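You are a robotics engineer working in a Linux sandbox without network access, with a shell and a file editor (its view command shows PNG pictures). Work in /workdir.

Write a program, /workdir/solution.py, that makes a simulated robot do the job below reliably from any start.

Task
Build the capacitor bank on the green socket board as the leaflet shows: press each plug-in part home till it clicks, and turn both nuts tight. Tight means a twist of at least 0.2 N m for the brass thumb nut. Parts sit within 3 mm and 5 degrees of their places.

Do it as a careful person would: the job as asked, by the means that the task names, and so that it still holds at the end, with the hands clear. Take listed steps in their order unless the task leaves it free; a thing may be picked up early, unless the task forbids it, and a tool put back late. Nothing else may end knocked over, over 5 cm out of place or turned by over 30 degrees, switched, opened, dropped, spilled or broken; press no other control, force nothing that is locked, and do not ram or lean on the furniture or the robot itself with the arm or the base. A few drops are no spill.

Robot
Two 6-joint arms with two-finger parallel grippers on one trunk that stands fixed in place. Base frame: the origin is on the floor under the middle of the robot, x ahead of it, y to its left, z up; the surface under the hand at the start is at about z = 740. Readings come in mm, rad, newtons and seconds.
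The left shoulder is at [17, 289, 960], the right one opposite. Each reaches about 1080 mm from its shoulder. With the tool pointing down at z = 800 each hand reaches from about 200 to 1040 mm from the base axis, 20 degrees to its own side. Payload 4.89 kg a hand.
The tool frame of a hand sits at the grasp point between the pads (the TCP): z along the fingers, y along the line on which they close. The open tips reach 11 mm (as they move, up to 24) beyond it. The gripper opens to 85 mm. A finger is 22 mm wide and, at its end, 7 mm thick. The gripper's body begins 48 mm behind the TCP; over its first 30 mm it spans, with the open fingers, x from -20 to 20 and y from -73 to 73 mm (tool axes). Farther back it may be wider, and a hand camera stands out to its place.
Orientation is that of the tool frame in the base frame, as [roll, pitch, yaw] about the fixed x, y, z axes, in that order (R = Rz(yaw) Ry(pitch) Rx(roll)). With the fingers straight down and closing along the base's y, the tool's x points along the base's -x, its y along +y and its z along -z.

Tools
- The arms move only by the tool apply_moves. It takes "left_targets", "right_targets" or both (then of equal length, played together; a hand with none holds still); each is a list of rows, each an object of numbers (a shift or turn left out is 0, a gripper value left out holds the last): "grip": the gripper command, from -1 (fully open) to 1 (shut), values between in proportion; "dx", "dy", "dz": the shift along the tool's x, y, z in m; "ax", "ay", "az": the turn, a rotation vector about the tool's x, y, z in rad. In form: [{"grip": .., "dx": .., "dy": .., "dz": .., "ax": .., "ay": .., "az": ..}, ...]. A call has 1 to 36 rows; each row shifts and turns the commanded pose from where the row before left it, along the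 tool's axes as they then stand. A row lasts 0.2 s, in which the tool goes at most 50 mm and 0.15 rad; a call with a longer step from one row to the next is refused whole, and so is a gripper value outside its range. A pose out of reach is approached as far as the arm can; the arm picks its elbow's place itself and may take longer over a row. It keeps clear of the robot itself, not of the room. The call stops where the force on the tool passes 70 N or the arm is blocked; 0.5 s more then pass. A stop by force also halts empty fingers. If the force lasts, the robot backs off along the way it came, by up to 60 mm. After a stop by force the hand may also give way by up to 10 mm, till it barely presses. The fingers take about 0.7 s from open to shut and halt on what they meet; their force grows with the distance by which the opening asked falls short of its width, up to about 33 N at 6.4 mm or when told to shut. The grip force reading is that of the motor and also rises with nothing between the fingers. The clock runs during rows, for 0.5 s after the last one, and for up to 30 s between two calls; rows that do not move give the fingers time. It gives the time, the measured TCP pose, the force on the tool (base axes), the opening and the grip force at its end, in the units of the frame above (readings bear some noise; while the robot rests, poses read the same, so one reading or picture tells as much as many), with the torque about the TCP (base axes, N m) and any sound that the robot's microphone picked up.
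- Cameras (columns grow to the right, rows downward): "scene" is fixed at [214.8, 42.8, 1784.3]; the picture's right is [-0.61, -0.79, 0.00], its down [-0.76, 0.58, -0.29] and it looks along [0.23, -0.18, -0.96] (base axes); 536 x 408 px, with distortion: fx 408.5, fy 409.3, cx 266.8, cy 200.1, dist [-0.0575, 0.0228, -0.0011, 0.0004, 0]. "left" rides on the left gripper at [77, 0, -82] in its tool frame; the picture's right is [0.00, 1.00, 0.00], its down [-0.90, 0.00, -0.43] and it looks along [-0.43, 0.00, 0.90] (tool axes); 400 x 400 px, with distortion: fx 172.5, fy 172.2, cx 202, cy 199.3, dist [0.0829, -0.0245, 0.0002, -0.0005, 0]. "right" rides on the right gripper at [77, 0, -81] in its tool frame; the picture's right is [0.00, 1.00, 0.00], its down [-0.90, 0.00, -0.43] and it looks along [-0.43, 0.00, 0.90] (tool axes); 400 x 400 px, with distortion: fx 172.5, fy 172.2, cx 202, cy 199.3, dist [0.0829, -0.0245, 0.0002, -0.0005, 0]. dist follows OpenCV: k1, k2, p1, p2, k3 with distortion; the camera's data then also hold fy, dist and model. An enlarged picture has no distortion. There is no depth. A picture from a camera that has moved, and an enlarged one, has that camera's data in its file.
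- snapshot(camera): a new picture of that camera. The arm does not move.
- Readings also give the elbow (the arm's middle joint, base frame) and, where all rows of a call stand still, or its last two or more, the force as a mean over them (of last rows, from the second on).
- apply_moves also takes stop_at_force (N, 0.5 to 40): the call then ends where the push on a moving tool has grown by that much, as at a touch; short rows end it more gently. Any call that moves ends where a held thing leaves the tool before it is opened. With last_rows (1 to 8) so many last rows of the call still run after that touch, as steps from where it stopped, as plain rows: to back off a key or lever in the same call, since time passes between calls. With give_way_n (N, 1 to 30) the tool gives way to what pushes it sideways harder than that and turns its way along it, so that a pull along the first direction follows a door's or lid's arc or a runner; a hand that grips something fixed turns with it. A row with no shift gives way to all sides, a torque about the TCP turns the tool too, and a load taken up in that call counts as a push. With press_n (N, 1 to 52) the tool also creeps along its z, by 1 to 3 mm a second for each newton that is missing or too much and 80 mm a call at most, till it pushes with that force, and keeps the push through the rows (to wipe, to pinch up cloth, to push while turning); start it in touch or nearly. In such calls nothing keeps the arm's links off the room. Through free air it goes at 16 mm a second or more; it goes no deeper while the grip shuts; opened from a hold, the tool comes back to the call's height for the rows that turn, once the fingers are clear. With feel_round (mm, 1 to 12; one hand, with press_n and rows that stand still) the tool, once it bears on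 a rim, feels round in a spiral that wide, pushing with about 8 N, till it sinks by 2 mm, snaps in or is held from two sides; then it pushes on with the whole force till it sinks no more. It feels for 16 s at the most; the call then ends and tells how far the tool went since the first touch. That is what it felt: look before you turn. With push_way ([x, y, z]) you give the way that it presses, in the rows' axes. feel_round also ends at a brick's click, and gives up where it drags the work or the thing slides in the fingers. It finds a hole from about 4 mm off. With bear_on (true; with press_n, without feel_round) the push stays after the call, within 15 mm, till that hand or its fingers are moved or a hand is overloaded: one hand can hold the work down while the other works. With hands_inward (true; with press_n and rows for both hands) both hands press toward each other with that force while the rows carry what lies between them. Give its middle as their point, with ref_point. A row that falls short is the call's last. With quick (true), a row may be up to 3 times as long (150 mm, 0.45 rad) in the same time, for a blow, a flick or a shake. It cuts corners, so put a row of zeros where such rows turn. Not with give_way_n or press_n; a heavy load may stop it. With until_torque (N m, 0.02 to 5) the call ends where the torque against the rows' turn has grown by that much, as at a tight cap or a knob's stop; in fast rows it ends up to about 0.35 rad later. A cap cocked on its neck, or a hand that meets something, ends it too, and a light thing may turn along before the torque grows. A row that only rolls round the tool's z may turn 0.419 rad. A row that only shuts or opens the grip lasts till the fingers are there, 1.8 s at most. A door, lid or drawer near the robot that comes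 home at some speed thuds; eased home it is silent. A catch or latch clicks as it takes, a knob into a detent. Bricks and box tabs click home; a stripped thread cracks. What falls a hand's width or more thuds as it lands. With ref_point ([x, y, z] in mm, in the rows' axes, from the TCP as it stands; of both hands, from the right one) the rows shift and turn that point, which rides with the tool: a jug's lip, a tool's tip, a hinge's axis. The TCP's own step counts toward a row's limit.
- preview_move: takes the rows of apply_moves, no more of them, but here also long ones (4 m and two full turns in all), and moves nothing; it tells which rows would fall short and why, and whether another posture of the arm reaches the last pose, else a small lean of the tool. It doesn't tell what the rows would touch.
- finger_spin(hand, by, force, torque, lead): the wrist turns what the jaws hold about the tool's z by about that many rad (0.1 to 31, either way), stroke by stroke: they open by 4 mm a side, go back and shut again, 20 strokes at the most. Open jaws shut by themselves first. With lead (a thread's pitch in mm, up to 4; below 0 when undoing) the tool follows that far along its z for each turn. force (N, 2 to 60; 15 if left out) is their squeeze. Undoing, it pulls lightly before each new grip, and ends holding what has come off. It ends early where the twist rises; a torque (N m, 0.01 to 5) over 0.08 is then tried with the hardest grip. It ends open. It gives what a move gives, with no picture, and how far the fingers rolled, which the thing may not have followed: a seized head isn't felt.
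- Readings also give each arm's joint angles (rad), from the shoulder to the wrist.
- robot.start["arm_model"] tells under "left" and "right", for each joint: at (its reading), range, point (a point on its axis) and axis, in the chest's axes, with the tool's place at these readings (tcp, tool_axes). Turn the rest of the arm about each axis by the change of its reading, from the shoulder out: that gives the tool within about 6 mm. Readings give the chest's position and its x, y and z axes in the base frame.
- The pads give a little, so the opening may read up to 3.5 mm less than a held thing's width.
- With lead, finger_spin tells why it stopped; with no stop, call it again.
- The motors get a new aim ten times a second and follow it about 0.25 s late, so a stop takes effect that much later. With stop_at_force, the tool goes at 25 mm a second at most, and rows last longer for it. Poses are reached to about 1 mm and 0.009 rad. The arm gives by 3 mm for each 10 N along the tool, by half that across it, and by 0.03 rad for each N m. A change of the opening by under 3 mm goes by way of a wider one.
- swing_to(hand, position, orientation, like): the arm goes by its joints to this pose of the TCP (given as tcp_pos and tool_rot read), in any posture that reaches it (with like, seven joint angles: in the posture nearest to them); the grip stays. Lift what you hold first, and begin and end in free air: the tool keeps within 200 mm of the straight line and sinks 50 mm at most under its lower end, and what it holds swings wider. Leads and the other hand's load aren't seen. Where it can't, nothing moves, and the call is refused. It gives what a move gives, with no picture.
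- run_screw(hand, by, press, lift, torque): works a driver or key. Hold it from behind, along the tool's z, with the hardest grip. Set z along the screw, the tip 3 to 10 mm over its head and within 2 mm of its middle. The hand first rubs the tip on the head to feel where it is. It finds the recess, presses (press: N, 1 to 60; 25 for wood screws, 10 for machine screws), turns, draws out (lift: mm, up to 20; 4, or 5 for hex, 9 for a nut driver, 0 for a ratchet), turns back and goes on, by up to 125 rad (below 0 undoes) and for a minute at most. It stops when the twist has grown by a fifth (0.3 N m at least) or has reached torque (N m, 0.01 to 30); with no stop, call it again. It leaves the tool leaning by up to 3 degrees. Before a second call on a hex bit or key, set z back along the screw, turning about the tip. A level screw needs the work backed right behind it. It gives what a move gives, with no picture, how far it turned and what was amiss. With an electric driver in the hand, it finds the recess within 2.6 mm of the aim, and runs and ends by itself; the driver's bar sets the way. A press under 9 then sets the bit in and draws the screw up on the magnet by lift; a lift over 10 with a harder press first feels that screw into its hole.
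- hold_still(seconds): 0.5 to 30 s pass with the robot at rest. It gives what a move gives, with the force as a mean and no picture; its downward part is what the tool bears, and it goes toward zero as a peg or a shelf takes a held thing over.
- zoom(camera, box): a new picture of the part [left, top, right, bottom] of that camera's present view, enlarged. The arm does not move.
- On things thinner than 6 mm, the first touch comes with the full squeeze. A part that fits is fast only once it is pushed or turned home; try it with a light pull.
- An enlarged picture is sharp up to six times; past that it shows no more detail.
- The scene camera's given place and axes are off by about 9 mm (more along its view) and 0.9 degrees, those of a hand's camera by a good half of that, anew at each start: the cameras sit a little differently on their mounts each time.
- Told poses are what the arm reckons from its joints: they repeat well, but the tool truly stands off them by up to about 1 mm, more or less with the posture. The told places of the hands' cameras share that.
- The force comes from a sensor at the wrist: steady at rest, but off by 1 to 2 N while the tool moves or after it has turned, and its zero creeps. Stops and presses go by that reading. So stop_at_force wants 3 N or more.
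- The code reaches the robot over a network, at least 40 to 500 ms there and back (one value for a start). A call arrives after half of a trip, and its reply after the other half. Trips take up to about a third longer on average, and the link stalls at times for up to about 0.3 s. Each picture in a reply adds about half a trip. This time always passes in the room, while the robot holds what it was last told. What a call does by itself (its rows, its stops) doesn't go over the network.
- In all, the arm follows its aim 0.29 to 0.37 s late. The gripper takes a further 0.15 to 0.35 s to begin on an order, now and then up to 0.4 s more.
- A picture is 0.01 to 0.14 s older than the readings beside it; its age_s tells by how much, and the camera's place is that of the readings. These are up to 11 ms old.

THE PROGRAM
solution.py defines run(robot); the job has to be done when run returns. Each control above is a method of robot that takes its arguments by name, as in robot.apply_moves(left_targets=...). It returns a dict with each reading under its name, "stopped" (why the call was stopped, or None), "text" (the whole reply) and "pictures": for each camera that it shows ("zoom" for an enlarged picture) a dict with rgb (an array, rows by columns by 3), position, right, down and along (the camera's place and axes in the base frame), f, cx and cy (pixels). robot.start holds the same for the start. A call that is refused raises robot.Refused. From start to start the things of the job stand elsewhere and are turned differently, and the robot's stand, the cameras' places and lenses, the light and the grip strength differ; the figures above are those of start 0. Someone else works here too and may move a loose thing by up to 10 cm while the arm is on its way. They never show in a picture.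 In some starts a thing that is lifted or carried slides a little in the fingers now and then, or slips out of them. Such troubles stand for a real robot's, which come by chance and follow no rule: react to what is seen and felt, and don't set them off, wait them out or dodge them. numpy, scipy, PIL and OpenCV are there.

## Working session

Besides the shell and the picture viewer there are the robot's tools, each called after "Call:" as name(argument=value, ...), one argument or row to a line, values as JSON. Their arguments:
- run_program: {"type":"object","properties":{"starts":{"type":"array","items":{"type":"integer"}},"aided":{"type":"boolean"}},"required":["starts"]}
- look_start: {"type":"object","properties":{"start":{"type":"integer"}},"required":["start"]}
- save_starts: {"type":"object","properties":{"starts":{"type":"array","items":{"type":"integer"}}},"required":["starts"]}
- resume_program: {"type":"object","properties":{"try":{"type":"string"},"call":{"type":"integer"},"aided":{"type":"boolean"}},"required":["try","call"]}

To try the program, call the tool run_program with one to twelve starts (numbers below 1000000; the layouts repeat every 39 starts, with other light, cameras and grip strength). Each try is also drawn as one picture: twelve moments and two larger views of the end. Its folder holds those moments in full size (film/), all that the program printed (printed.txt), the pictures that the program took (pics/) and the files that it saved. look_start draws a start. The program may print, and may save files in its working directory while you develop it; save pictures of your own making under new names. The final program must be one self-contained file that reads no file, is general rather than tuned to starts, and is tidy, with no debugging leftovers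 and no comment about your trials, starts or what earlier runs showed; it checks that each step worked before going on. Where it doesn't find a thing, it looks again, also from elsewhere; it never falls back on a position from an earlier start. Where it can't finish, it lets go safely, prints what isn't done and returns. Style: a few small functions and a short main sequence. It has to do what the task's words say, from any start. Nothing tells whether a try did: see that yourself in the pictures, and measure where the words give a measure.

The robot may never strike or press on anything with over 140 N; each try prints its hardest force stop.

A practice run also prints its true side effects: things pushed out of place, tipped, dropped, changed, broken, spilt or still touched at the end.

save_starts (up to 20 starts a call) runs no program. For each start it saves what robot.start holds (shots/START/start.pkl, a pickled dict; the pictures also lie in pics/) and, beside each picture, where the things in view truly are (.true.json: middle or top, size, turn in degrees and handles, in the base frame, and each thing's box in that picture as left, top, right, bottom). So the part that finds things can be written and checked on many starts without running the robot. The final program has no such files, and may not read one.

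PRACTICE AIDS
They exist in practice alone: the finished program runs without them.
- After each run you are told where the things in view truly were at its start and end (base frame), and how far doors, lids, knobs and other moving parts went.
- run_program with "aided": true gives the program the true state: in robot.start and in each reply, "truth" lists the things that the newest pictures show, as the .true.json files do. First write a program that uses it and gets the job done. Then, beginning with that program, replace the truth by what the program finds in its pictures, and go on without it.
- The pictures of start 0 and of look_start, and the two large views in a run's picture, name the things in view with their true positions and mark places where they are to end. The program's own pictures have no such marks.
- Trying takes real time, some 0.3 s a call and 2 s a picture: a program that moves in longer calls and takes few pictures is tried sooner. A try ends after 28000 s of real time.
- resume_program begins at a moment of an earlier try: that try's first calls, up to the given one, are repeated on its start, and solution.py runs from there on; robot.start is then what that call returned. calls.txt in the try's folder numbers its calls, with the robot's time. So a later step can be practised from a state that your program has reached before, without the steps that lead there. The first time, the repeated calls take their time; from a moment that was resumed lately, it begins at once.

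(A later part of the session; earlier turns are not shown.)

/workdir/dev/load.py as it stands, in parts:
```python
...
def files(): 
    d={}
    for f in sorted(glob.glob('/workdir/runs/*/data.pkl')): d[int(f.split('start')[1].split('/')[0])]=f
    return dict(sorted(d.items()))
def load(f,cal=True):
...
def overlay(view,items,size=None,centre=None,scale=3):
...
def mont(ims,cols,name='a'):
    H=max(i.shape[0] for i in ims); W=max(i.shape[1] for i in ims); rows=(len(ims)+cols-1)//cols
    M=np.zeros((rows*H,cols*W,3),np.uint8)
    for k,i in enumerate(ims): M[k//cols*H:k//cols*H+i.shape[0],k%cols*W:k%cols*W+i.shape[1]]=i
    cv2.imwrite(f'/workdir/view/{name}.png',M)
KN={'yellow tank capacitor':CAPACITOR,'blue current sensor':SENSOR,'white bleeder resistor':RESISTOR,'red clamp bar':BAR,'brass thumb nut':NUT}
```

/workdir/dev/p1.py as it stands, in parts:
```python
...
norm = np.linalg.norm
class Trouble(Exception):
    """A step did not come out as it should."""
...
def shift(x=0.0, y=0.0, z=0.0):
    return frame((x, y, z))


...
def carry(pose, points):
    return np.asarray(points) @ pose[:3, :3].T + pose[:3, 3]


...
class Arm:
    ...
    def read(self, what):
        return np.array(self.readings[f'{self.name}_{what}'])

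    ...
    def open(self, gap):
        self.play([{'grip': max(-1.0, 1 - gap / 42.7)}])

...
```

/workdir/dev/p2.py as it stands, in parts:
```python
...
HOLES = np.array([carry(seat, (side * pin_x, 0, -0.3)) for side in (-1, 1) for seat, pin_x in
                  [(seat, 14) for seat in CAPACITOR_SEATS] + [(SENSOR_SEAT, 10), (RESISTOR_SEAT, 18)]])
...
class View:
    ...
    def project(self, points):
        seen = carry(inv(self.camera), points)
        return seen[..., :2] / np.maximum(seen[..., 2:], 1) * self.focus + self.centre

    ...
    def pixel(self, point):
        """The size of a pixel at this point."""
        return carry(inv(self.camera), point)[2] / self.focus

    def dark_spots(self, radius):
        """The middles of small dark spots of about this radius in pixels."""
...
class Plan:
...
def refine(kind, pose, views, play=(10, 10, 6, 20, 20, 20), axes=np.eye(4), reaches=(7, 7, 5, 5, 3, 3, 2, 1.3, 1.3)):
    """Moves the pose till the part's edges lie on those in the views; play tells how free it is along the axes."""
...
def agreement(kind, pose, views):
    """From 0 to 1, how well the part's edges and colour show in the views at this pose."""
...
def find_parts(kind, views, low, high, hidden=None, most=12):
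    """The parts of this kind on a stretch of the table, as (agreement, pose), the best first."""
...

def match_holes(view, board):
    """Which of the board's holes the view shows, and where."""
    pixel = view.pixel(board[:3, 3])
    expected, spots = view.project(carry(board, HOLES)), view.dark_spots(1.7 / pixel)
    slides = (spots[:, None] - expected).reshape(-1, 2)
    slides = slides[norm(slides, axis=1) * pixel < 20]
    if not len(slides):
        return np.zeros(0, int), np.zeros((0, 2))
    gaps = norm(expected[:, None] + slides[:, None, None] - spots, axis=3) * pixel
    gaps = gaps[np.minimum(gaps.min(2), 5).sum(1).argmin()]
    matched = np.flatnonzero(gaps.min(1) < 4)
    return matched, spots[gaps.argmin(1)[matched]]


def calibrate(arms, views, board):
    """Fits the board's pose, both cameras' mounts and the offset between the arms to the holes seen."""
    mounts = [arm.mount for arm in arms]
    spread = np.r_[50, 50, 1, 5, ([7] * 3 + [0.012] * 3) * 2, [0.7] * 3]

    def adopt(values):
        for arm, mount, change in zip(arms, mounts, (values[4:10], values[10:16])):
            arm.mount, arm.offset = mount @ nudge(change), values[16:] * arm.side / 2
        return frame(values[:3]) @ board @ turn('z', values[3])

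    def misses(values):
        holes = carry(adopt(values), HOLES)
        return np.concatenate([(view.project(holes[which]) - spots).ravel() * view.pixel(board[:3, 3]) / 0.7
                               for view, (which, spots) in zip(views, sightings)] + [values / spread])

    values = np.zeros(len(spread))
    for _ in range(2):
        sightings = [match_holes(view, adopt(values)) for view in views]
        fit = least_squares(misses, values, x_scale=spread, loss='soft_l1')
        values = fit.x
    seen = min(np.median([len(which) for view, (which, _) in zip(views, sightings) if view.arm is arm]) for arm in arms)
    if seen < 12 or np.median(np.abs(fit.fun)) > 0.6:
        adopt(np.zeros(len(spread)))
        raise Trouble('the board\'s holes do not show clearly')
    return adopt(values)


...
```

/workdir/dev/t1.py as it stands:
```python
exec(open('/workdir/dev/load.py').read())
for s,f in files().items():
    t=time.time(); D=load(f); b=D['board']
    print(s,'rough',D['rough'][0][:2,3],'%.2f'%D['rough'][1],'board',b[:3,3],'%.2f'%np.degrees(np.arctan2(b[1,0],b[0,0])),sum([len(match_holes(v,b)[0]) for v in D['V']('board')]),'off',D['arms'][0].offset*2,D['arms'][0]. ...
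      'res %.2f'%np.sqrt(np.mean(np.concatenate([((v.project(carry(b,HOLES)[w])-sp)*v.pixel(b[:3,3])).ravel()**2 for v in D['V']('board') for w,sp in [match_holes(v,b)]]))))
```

```bash
cd /workdir; cat > dev/t.py <<'EOF'
exec(open('/workdir/dev/load.py').read())
D=load(files()[18],False)
b=shift(650,36,762)
ims=[]
for v in D['V']('board'):
    w,sp=match_holes(v,b); e=v.project(carry(b,HOLES)); print(len(w),(sp-e[w]).mean(0)*v.pixel(b[:3,3]),(sp-e[w]).std(0)*v.pixel(b[:3,3]))
    im=v.rgb.astype(np.uint8)[:,:,::-1].copy()
    for u in e: cv2.circle(im,tuple(u.astype(int)),2,(255,0,255),-1)
    for u,x in zip(sp,e[w]): cv2.line(im,tuple(u.astype(int)),tuple(x.astype(int)),(0,0,255),1)
    ims.append(im)
mont(ims,5)
EOF
python3 dev/t.py
```

```text
14 [-3.01 -0.39] [2.19 1.25]
9 [1.1 0.4] [2.38 0.97]
13 [ 1.35 -7.27] [1.44 1.37]
9 [1.69 0.94] [1.68 1.7 ]
9 [  3.13 -14.02] [0.73 1.85]
16 [-9.89 -0.49] [1.63 0.87]
14 [-12.41  -0.91] [1.96 1.21]
16 [-4.52 -9.07] [0.9  0.35]
13 [-3.11  2.34] [1.37 1.73]
16 [-4.08 -5.82] [1.   0.62]
```

```bash
cd /workdir; python3 - <<'EOF'
s=open('dev/p2.py').read()
a=s.index("def match_holes"); b=s.index("def calibrate")
s=s[:a]+'''def match_holes(view, board):
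    """Which of the board's holes the view shows, and where."""
    pixel = view.pixel(board[:3, 3])
    expected, spots = view.project(carry(board, HOLES)), view.dark_spots(1.7 / pixel)
    basis = np.c_[expected, np.ones(len(HOLES))]
    slides = (spots[:, None] - expected).reshape(-1, 2)
    best = np.zeros(0, int), np.zeros((0, 2))
    for slide in slides[norm(slides, axis=1) * pixel < 30]:
        moved = expected + slide
        for tolerance in (8, 5, 3):
            gaps = norm(moved[:, None] - spots, axis=2) * pixel
            which = np.flatnonzero(gaps.min(1) < tolerance)
            where = spots[gaps.argmin(1)[which]]
            moved = basis @ np.linalg.lstsq(basis[which], where, rcond=None)[0]
        if len(which) > max(len(best[0]), 12):
            best = which, where
    return best


'''+s[b:]
s=s.replace("""    values = np.zeros(len(spread))
    for _ in range(2):
        sightings = [match_holes(view, adopt(values)) for view in views]
        fit = least_squares(misses, values, x_scale=spread, loss='soft_l1')
        values = fit.x
    seen = min(np.median([len(which) for view, (which, _) in zip(views, sightings) if view.arm is arm]) for arm in arms)
    if seen < 12 or np.median(np.abs(fit.fun)) > 0.6:
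        adopt(np.zeros(len(spread)))
        raise Trouble('the board\\'s holes do not show clearly')
    return adopt(values)
""","""    sightings = [match_holes(view, board) for view in views]
    fit = least_squares(misses, np.zeros(len(spread)), x_scale=spread, loss='soft_l1')
    useful = [view.arm for view, (which, _) in zip(views, sightings) if len(which)]
    if min(map(useful.count, arms)) < 4 or np.abs(fit.x / spread).max() > 5 or np.median(np.abs(fit.fun)) > 0.5:
        adopt(np.zeros(len(spread)))
        raise Trouble('the holes of the board do not show clearly')
    return adopt(fit.x)
""")
open('dev/p2.py','w').write(s)
EOF
python3 dev/t1.py | cut -c1-150 | awk '{print}' | sed -n '1p;4p;12p;13p'; python3 dev/t1.py | grep -c " 160 "
cat > dev/t.py <<'EOF'
exec(open('/workdir/dev/load.py').read())
ims=[]
for s,name,k in ((7,'capac',1),(12,'capac',0),(15,'sensor',0),(5,'sensor',0),(29,'resistor',0),(12,'nut',0)):
    D=load(files()[s]); P=[e for e in D['log'] if e['tag']=='part' and name in e['part']['name']][2*k:2*k+2]
    if s==7: P=[e for e in D['log'] if e['tag']=='part' and e['part']['centre'][0]==833]
    if s==12 and name=='capac': P=[e for e in D['log'] if e['tag']=='part' and e['part']['centre'][0]==744]
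    t=P[0]['part']; kind=KN[t['name']]; c=np.array(t['centre']); V=[e['view'] for e in P]
    sc,p=min(find_parts(kind,V,c-60,c+60,most=4),key=lambda x:norm(x[1][:3,3]-c))
    print(s,p[2,:3]); q=p
    for i in range(3): q=refine(kind,q,V,reaches=(2,2,1.3,1.3)); print('  ',q[2,:3],agreement(kind,q,V))
    ims+=[overlay(v,[(kind,p)],70,c,4.5) for v in V]
mont(ims,4)
EOF
python3 dev/t.py
```

```text
0 rough [ 644. -116.] 0.53 board [ 649.45 -120.03  761.62] 0.82 160 off [-0.86 -0.32 -0.26] [ 73.58   0.93 -73.65] [ 74.83  -2.25 -81.4 ] res 0.90
7 rough [700.  86.] 0.49 board [699.7   80.32 761.84] 0.16 158 off [ 0.33 -0.41  0.09] [ 73.33  -3.32 -69.22] [ 81.51  -1.69 -73.91] res 0.11
18 rough [650.  36.] 0.45 board [650.37  29.64 761.84] 0.10 160 off [ 0.4 -0.8 -0.2] [ 82.94  -1.82 -92.56] [ 75.03   3.69 -91.66] res 0.11
23 rough [606. -70.] 0.45 board [599.68 -70.06 761.64] 0.02 160 off [-0.03 -0.32  0.01] [ 79.4   -3.39 -73.42] [ 82.57   1.22 -90.57] res 0.11
16
7 [0.01 0.99 0.13]
   [0.03 0.99 0.1 ] 0.8580499014688068
   [0.03 1.   0.05] 0.852825485772434
   [0.02 1.   0.01] 0.8410181066781264
12 [-0.02  0.99 -0.12]
   [-0.02  0.99 -0.13] 0.8878447044968403
   [-0.02  0.99 -0.11] 0.8897646864093713
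   [-0.02  0.99 -0.12] 0.889623919517263
15 [-0.03  0.99  0.15]
   [-0.04  1.    0.09] 0.7686379231882527
   [-0.04  1.    0.03] 0.7505252750123443
   [-0.03  1.    0.  ] 0.7491352086971812
5 [-0.03  0.99  0.1 ]
   [-0.02  1.    0.05] 0.8515606504551725
   [-0.01  1.    0.05] 0.8462382037320808
   [-0.02  1.    0.05] 0.8471282894191488
29 [-0.   -0.06  1.  ]
   [-0.01 -0.07  1.  ] 0.972840498269419
   [-0.01 -0.07  1.  ] 0.9731132106588779
   [-0.01 -0.07  1.  ] 0.9735028278679299
12 [-0.02 -0.06  1.  ]
   [-0.03 -0.06  1.  ] 0.9644879102706909
   [-0.03 -0.06  1.  ] 0.9637360572814941
   [-0.03 -0.06  1.  ] 0.9644432067871094
```

View /workdir/view/a.png

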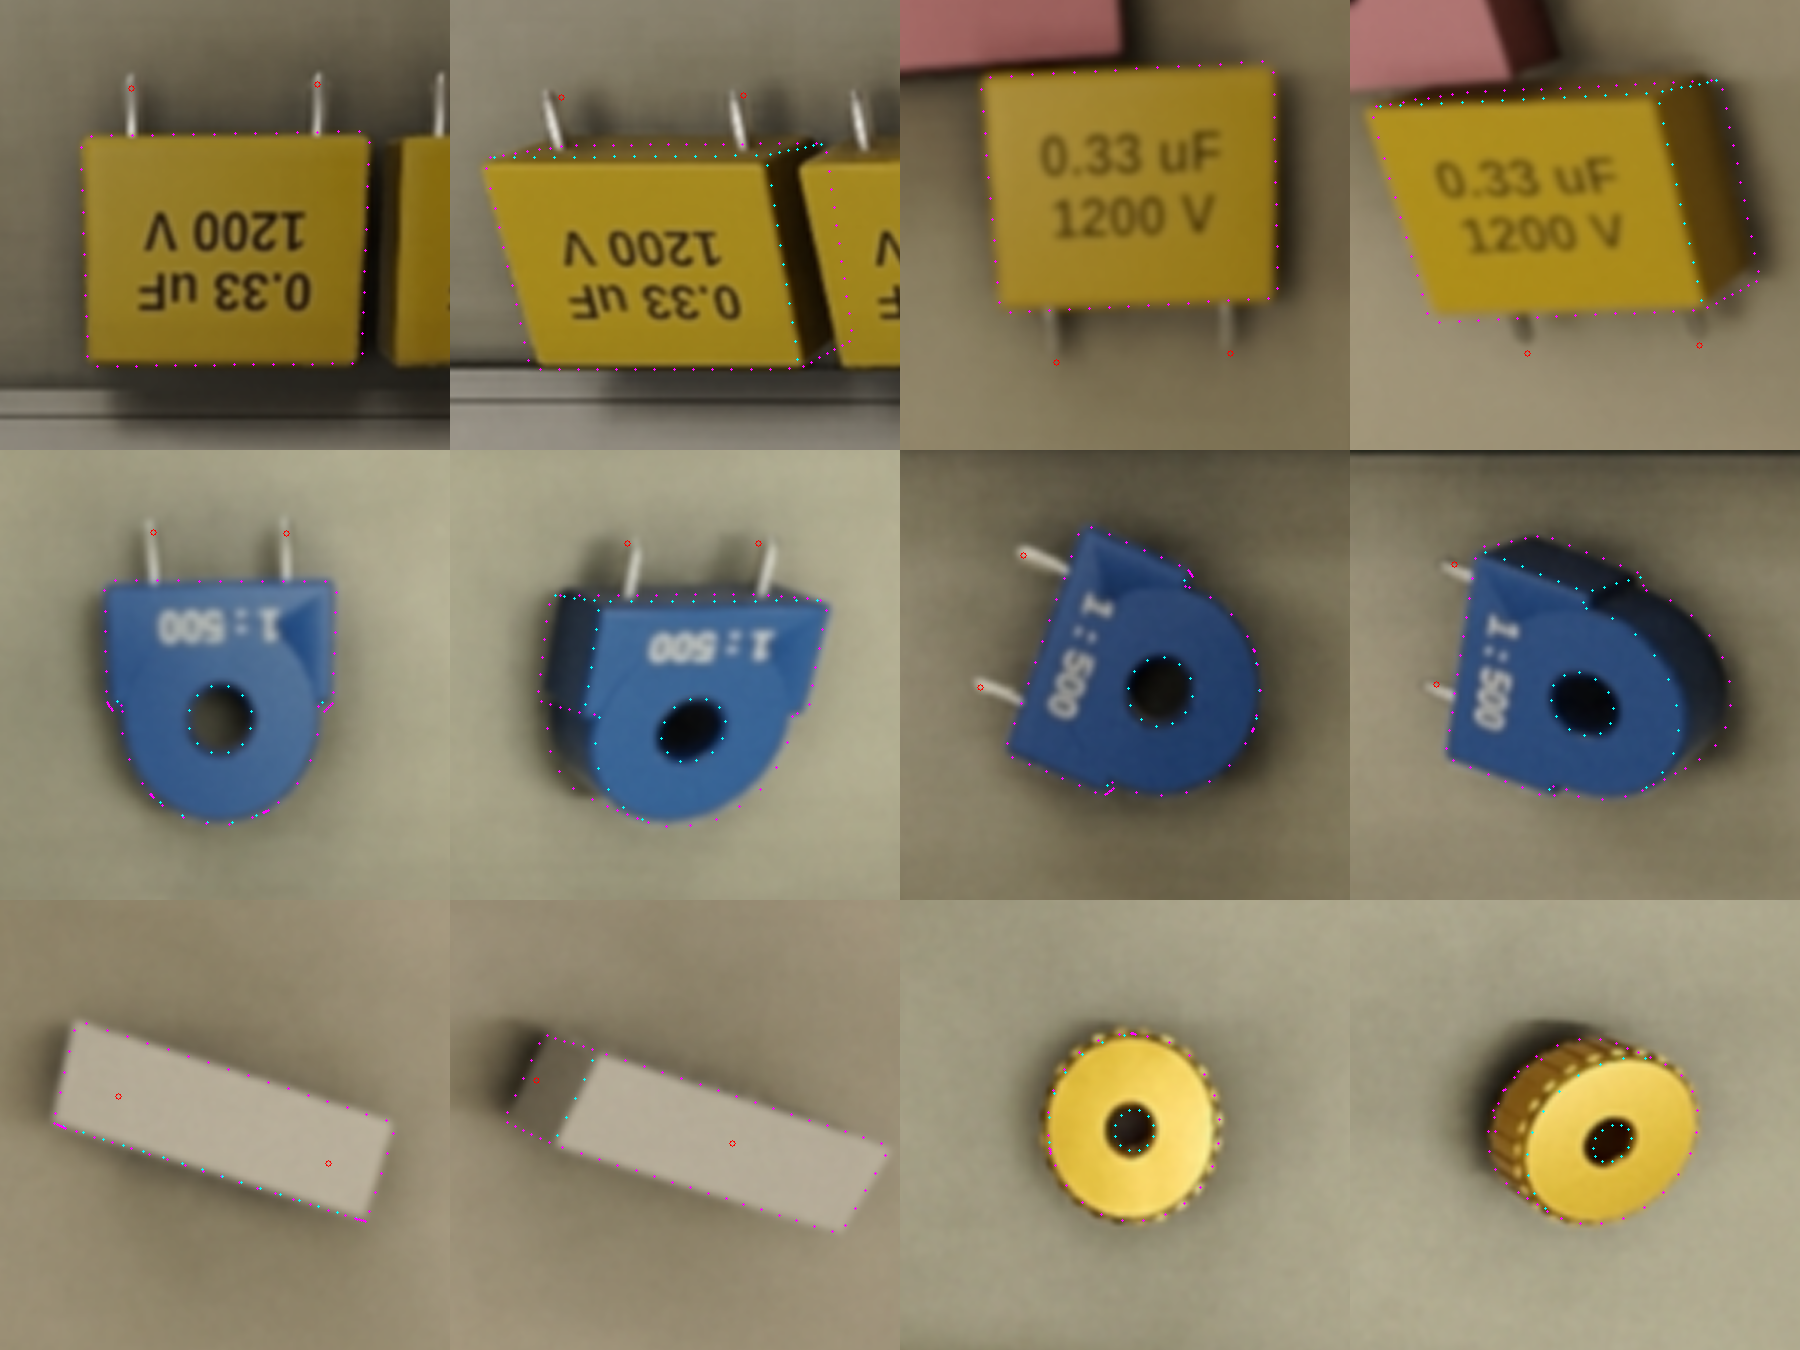

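```bash
cd /workdir; ls; ls dev; cat dev/p1.py
```

```text
dev
pics
runs
shots
solution.py
start0
view
L1.pkl
ba.py
ba2.py
ba3.py
c1.py
cal1.npy
col.py
e1.py
e2.py
e3.py
e4.py
e5.py
e6.py
lib0.py
load.py
m.py
meas.py
mont.py
p1.py
p2.py
surv.py
t.py
t1.py
t2.py
"""Builds the capacitor bank: six capacitors, sensor, resistor, clamp bar and two thumb nuts.

Lengths are in mm, angles in degrees, and poses are 4 x 4 matrices in the robot's base frame.
"""
import itertools

import cv2
import numpy as np
from scipy import ndimage
from scipy.optimize import least_squares
from scipy.spatial.transform import Rotation

TABLE = 740.0
SOCKET_TOP = TABLE + 22
TRAVEL = TABLE + 135
inv = np.linalg.inv
norm = np.linalg.norm


class Trouble(Exception):
    """A step did not come out as it should."""


# ---------------------------------------------------------------- geometry

def frame(at=(0, 0, 0), axes=np.eye(3)):
    pose = np.eye(4)
    pose[:3, :3], pose[:3, 3] = axes, at
    return pose


def shift(x=0.0, y=0.0, z=0.0):
    return frame((x, y, z))


def turn(axis, degrees):
    return frame(axes=cv2.Rodrigues(np.eye(3)['xyz'.index(axis)] * np.radians(degrees))[0])


def nudge(step):
    """The pose made of a shift and a rotation vector in radians."""
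    return frame(step[:3], cv2.Rodrigues(np.array(step[3:], float))[0])


def carry(pose, points):
    return np.asarray(points) @ pose[:3, :3].T + pose[:3, 3]


def twist(a, b):
    """The rotation vector from pose a to pose b, in the axes of a."""
    return Rotation.from_matrix(a[:3, :3].T @ b[:3, :3]).as_rotvec()


def apart(a, b):
    """The distance and the angle between two poses."""
    return norm(a[:3, 3] - b[:3, 3]), np.degrees(norm(twist(a, b)))


def at_height(pose, z):
    return shift(z=z - pose[2, 3]) @ pose


def corners(low, high):
    return np.array(list(itertools.product(*zip(low, high))), float)


DOWN = turn('y', 180)


# ---------------------------------------------------------------- the arms

class Arm:
    """One arm with its gripper and its hand camera."""
    JOINTS = [0, 1, 3, 4, 5, 6]

    def __init__(self, robot, name, readings):
        self.robot, self.name, self.readings = robot, name, readings
        self.side = 1 if name == 'left' else -1
        self.offset = np.zeros(3)
        model, chest = readings['arm_model'][name], readings['chest position']
        self.rest, self.limits, points, axes = (
            np.array(model[key])[self.JOINTS] for key in ('at', 'range', 'point', 'axis'))
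        self.points, self.axes = points + chest, axes / norm(axes, axis=1, keepdims=True)
        self.rest_tool = frame(np.add(model['tcp'], chest),
                               Rotation.from_matrix(np.transpose(model['tool_axes'])).as_matrix())
        self.lens = picture = readings['pictures'][name]
        camera_axes = np.c_[picture['right'], picture['down'], picture['along']]
        self.mount = inv(self.tool) @ frame(picture['position'], Rotation.from_matrix(camera_axes).as_matrix())

    def read(self, what):
        return np.array(self.readings[f'{self.name}_{what}'])

    @property
    def told(self):
        return frame(self.read('tcp_pos'), Rotation.from_euler('xyz', self.read('tool_rot')).as_matrix())

    @property
    def tool(self):
        return frame(self.offset) @ self.told

    def forward(self, joints):
        """The tool's pose at these joint angles, with a point on each joint's axis and that axis."""
        chain, points, axes = np.eye(4), [], []
        for point, axis, angle in zip(self.points, self.axes, joints - self.rest):
            points.append(carry(chain, point))
            axes.append(chain[:3, :3] @ axis)
            swing = cv2.Rodrigues(axis * angle)[0]
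            chain = chain @ frame(point - swing @ point, swing)
        return chain @ self.rest_tool, np.array(points), np.array(axes)

    def solve(self, goal):
        """The joint angles for a pose, or None where it is not comfortably in reach."""
        joints = self.rest.copy()
        heading = self.rest_tool[:2, 0] @ goal[:2, :2]
        joints[5] -= np.arctan2(heading[1], heading[0]) * np.sign(self.axes[5] @ self.rest_tool[:3, 2])
        for _ in range(40):
            pose, points, axes = self.forward(joints)
            miss = np.r_[(goal - pose)[:3, 3] / 300, pose[:3, :3] @ twist(pose, goal)]
            if norm(miss) < 1e-3:
                joints[5] = (joints[5] + np.pi) % (2 * np.pi) - np.pi
                room = np.minimum(joints - self.limits[:, 0], self.limits[:, 1] - joints)
                fine = room.min() > 0.08 and joints[2] > 0.25 and np.sin(joints[4]) > 0.3
                return joints if fine else None
            slopes = np.r_[np.cross(axes, pose[:3, 3] - points).T / 300, axes.T]
            step = np.linalg.solve(slopes.T @ slopes + 1e-4 * np.eye(6), slopes.T @ miss)
            joints += step / max(1, np.abs(step).max() / 0.4)
        return None

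    def call(self, control, **arguments):
        reply = getattr(self.robot, control)(**arguments)
        self.readings.update(reply)
        return reply

    def play(self, rows, **options):
        for first in range(0, len(rows), 36):
            reply = self.call('apply_moves', **{self.name + '_targets': rows[first:first + 36]}, **options)
            if reply['stopped']:
                break
        return reply

    def path(self, goal, stride):
        """Poses along the straight line to the goal, turning the way that the wrist can."""
        start, now = self.tool, self.read('joint angles')[self.JOINTS]
        distance, angle = apart(start, goal)
        end = self.solve(goal) if angle > 20 else now
        if end is None:
            raise Trouble(f'the {self.name} hand cannot reach {goal[:3, 3].round()}')
        for count in itertools.count(int(max(distance / stride, angle / 8.4)) + 1):
            poses = [start]
            for share in np.arange(1, count) / count:
                axes = (self.forward(now + (end - now) * share)[0] if angle > 20
                        else start @ nudge(np.r_[0, 0, 0, twist(start, goal) * share]))
                poses.append(frame((start + (goal - start) * share)[:3, 3], axes[:3, :3]))
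            poses.append(goal)
            if max(apart(a, b)[1] for a, b in zip(poses, poses[1:])) < 8.5:
                return poses

    def move(self, goal, stride=48, **options):
        """Moves the tool straight to the goal and lets it settle."""
        poses = self.path(goal, stride)
        steps = [np.r_[(inv(a) @ b)[:3, 3] / 1000, twist(a, b)] for a, b in zip(poses, poses[1:])]
        rows = [dict(zip(('dx', 'dy', 'dz', 'ax', 'ay', 'az'), step.tolist())) for step in steps]
        return self.play(rows + [{'dx': 0.0}], **options)

    def open(self, gap):
        self.play([{'grip': max(-1.0, 1 - gap / 42.7)}])

    def shut(self):
        self.play([{'grip': 1.0}])
        return float(self.read('grip_width'))

    def look(self, points):
        """An enlarged picture that takes in these points."""
        seen = carry(inv(self.tool @ self.mount), points)
        flat = seen[:, :2] / np.maximum(seen[:, 2:], 10)
        square = np.minimum((flat ** 2).sum(1, keepdims=True), 2)
        bend = 1 + self.lens['dist'][0] * square + self.lens['dist'][1] * square ** 2
        size = self.lens['rgb'].shape[0]
        spots = np.clip(flat * bend * self.lens['f'] + (self.lens['cx'], self.lens['cy']), 0, size)
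        side = max(np.ptp(spots, axis=0).max(), size / 6)
        corner = np.clip((spots.min(0) + spots.max(0) - side) / 2, 0, size - side)
        reply = self.robot.zoom(camera=self.name, box=np.r_[corner, corner + side].tolist())
        return View(self, reply['pictures']['zoom'])
```

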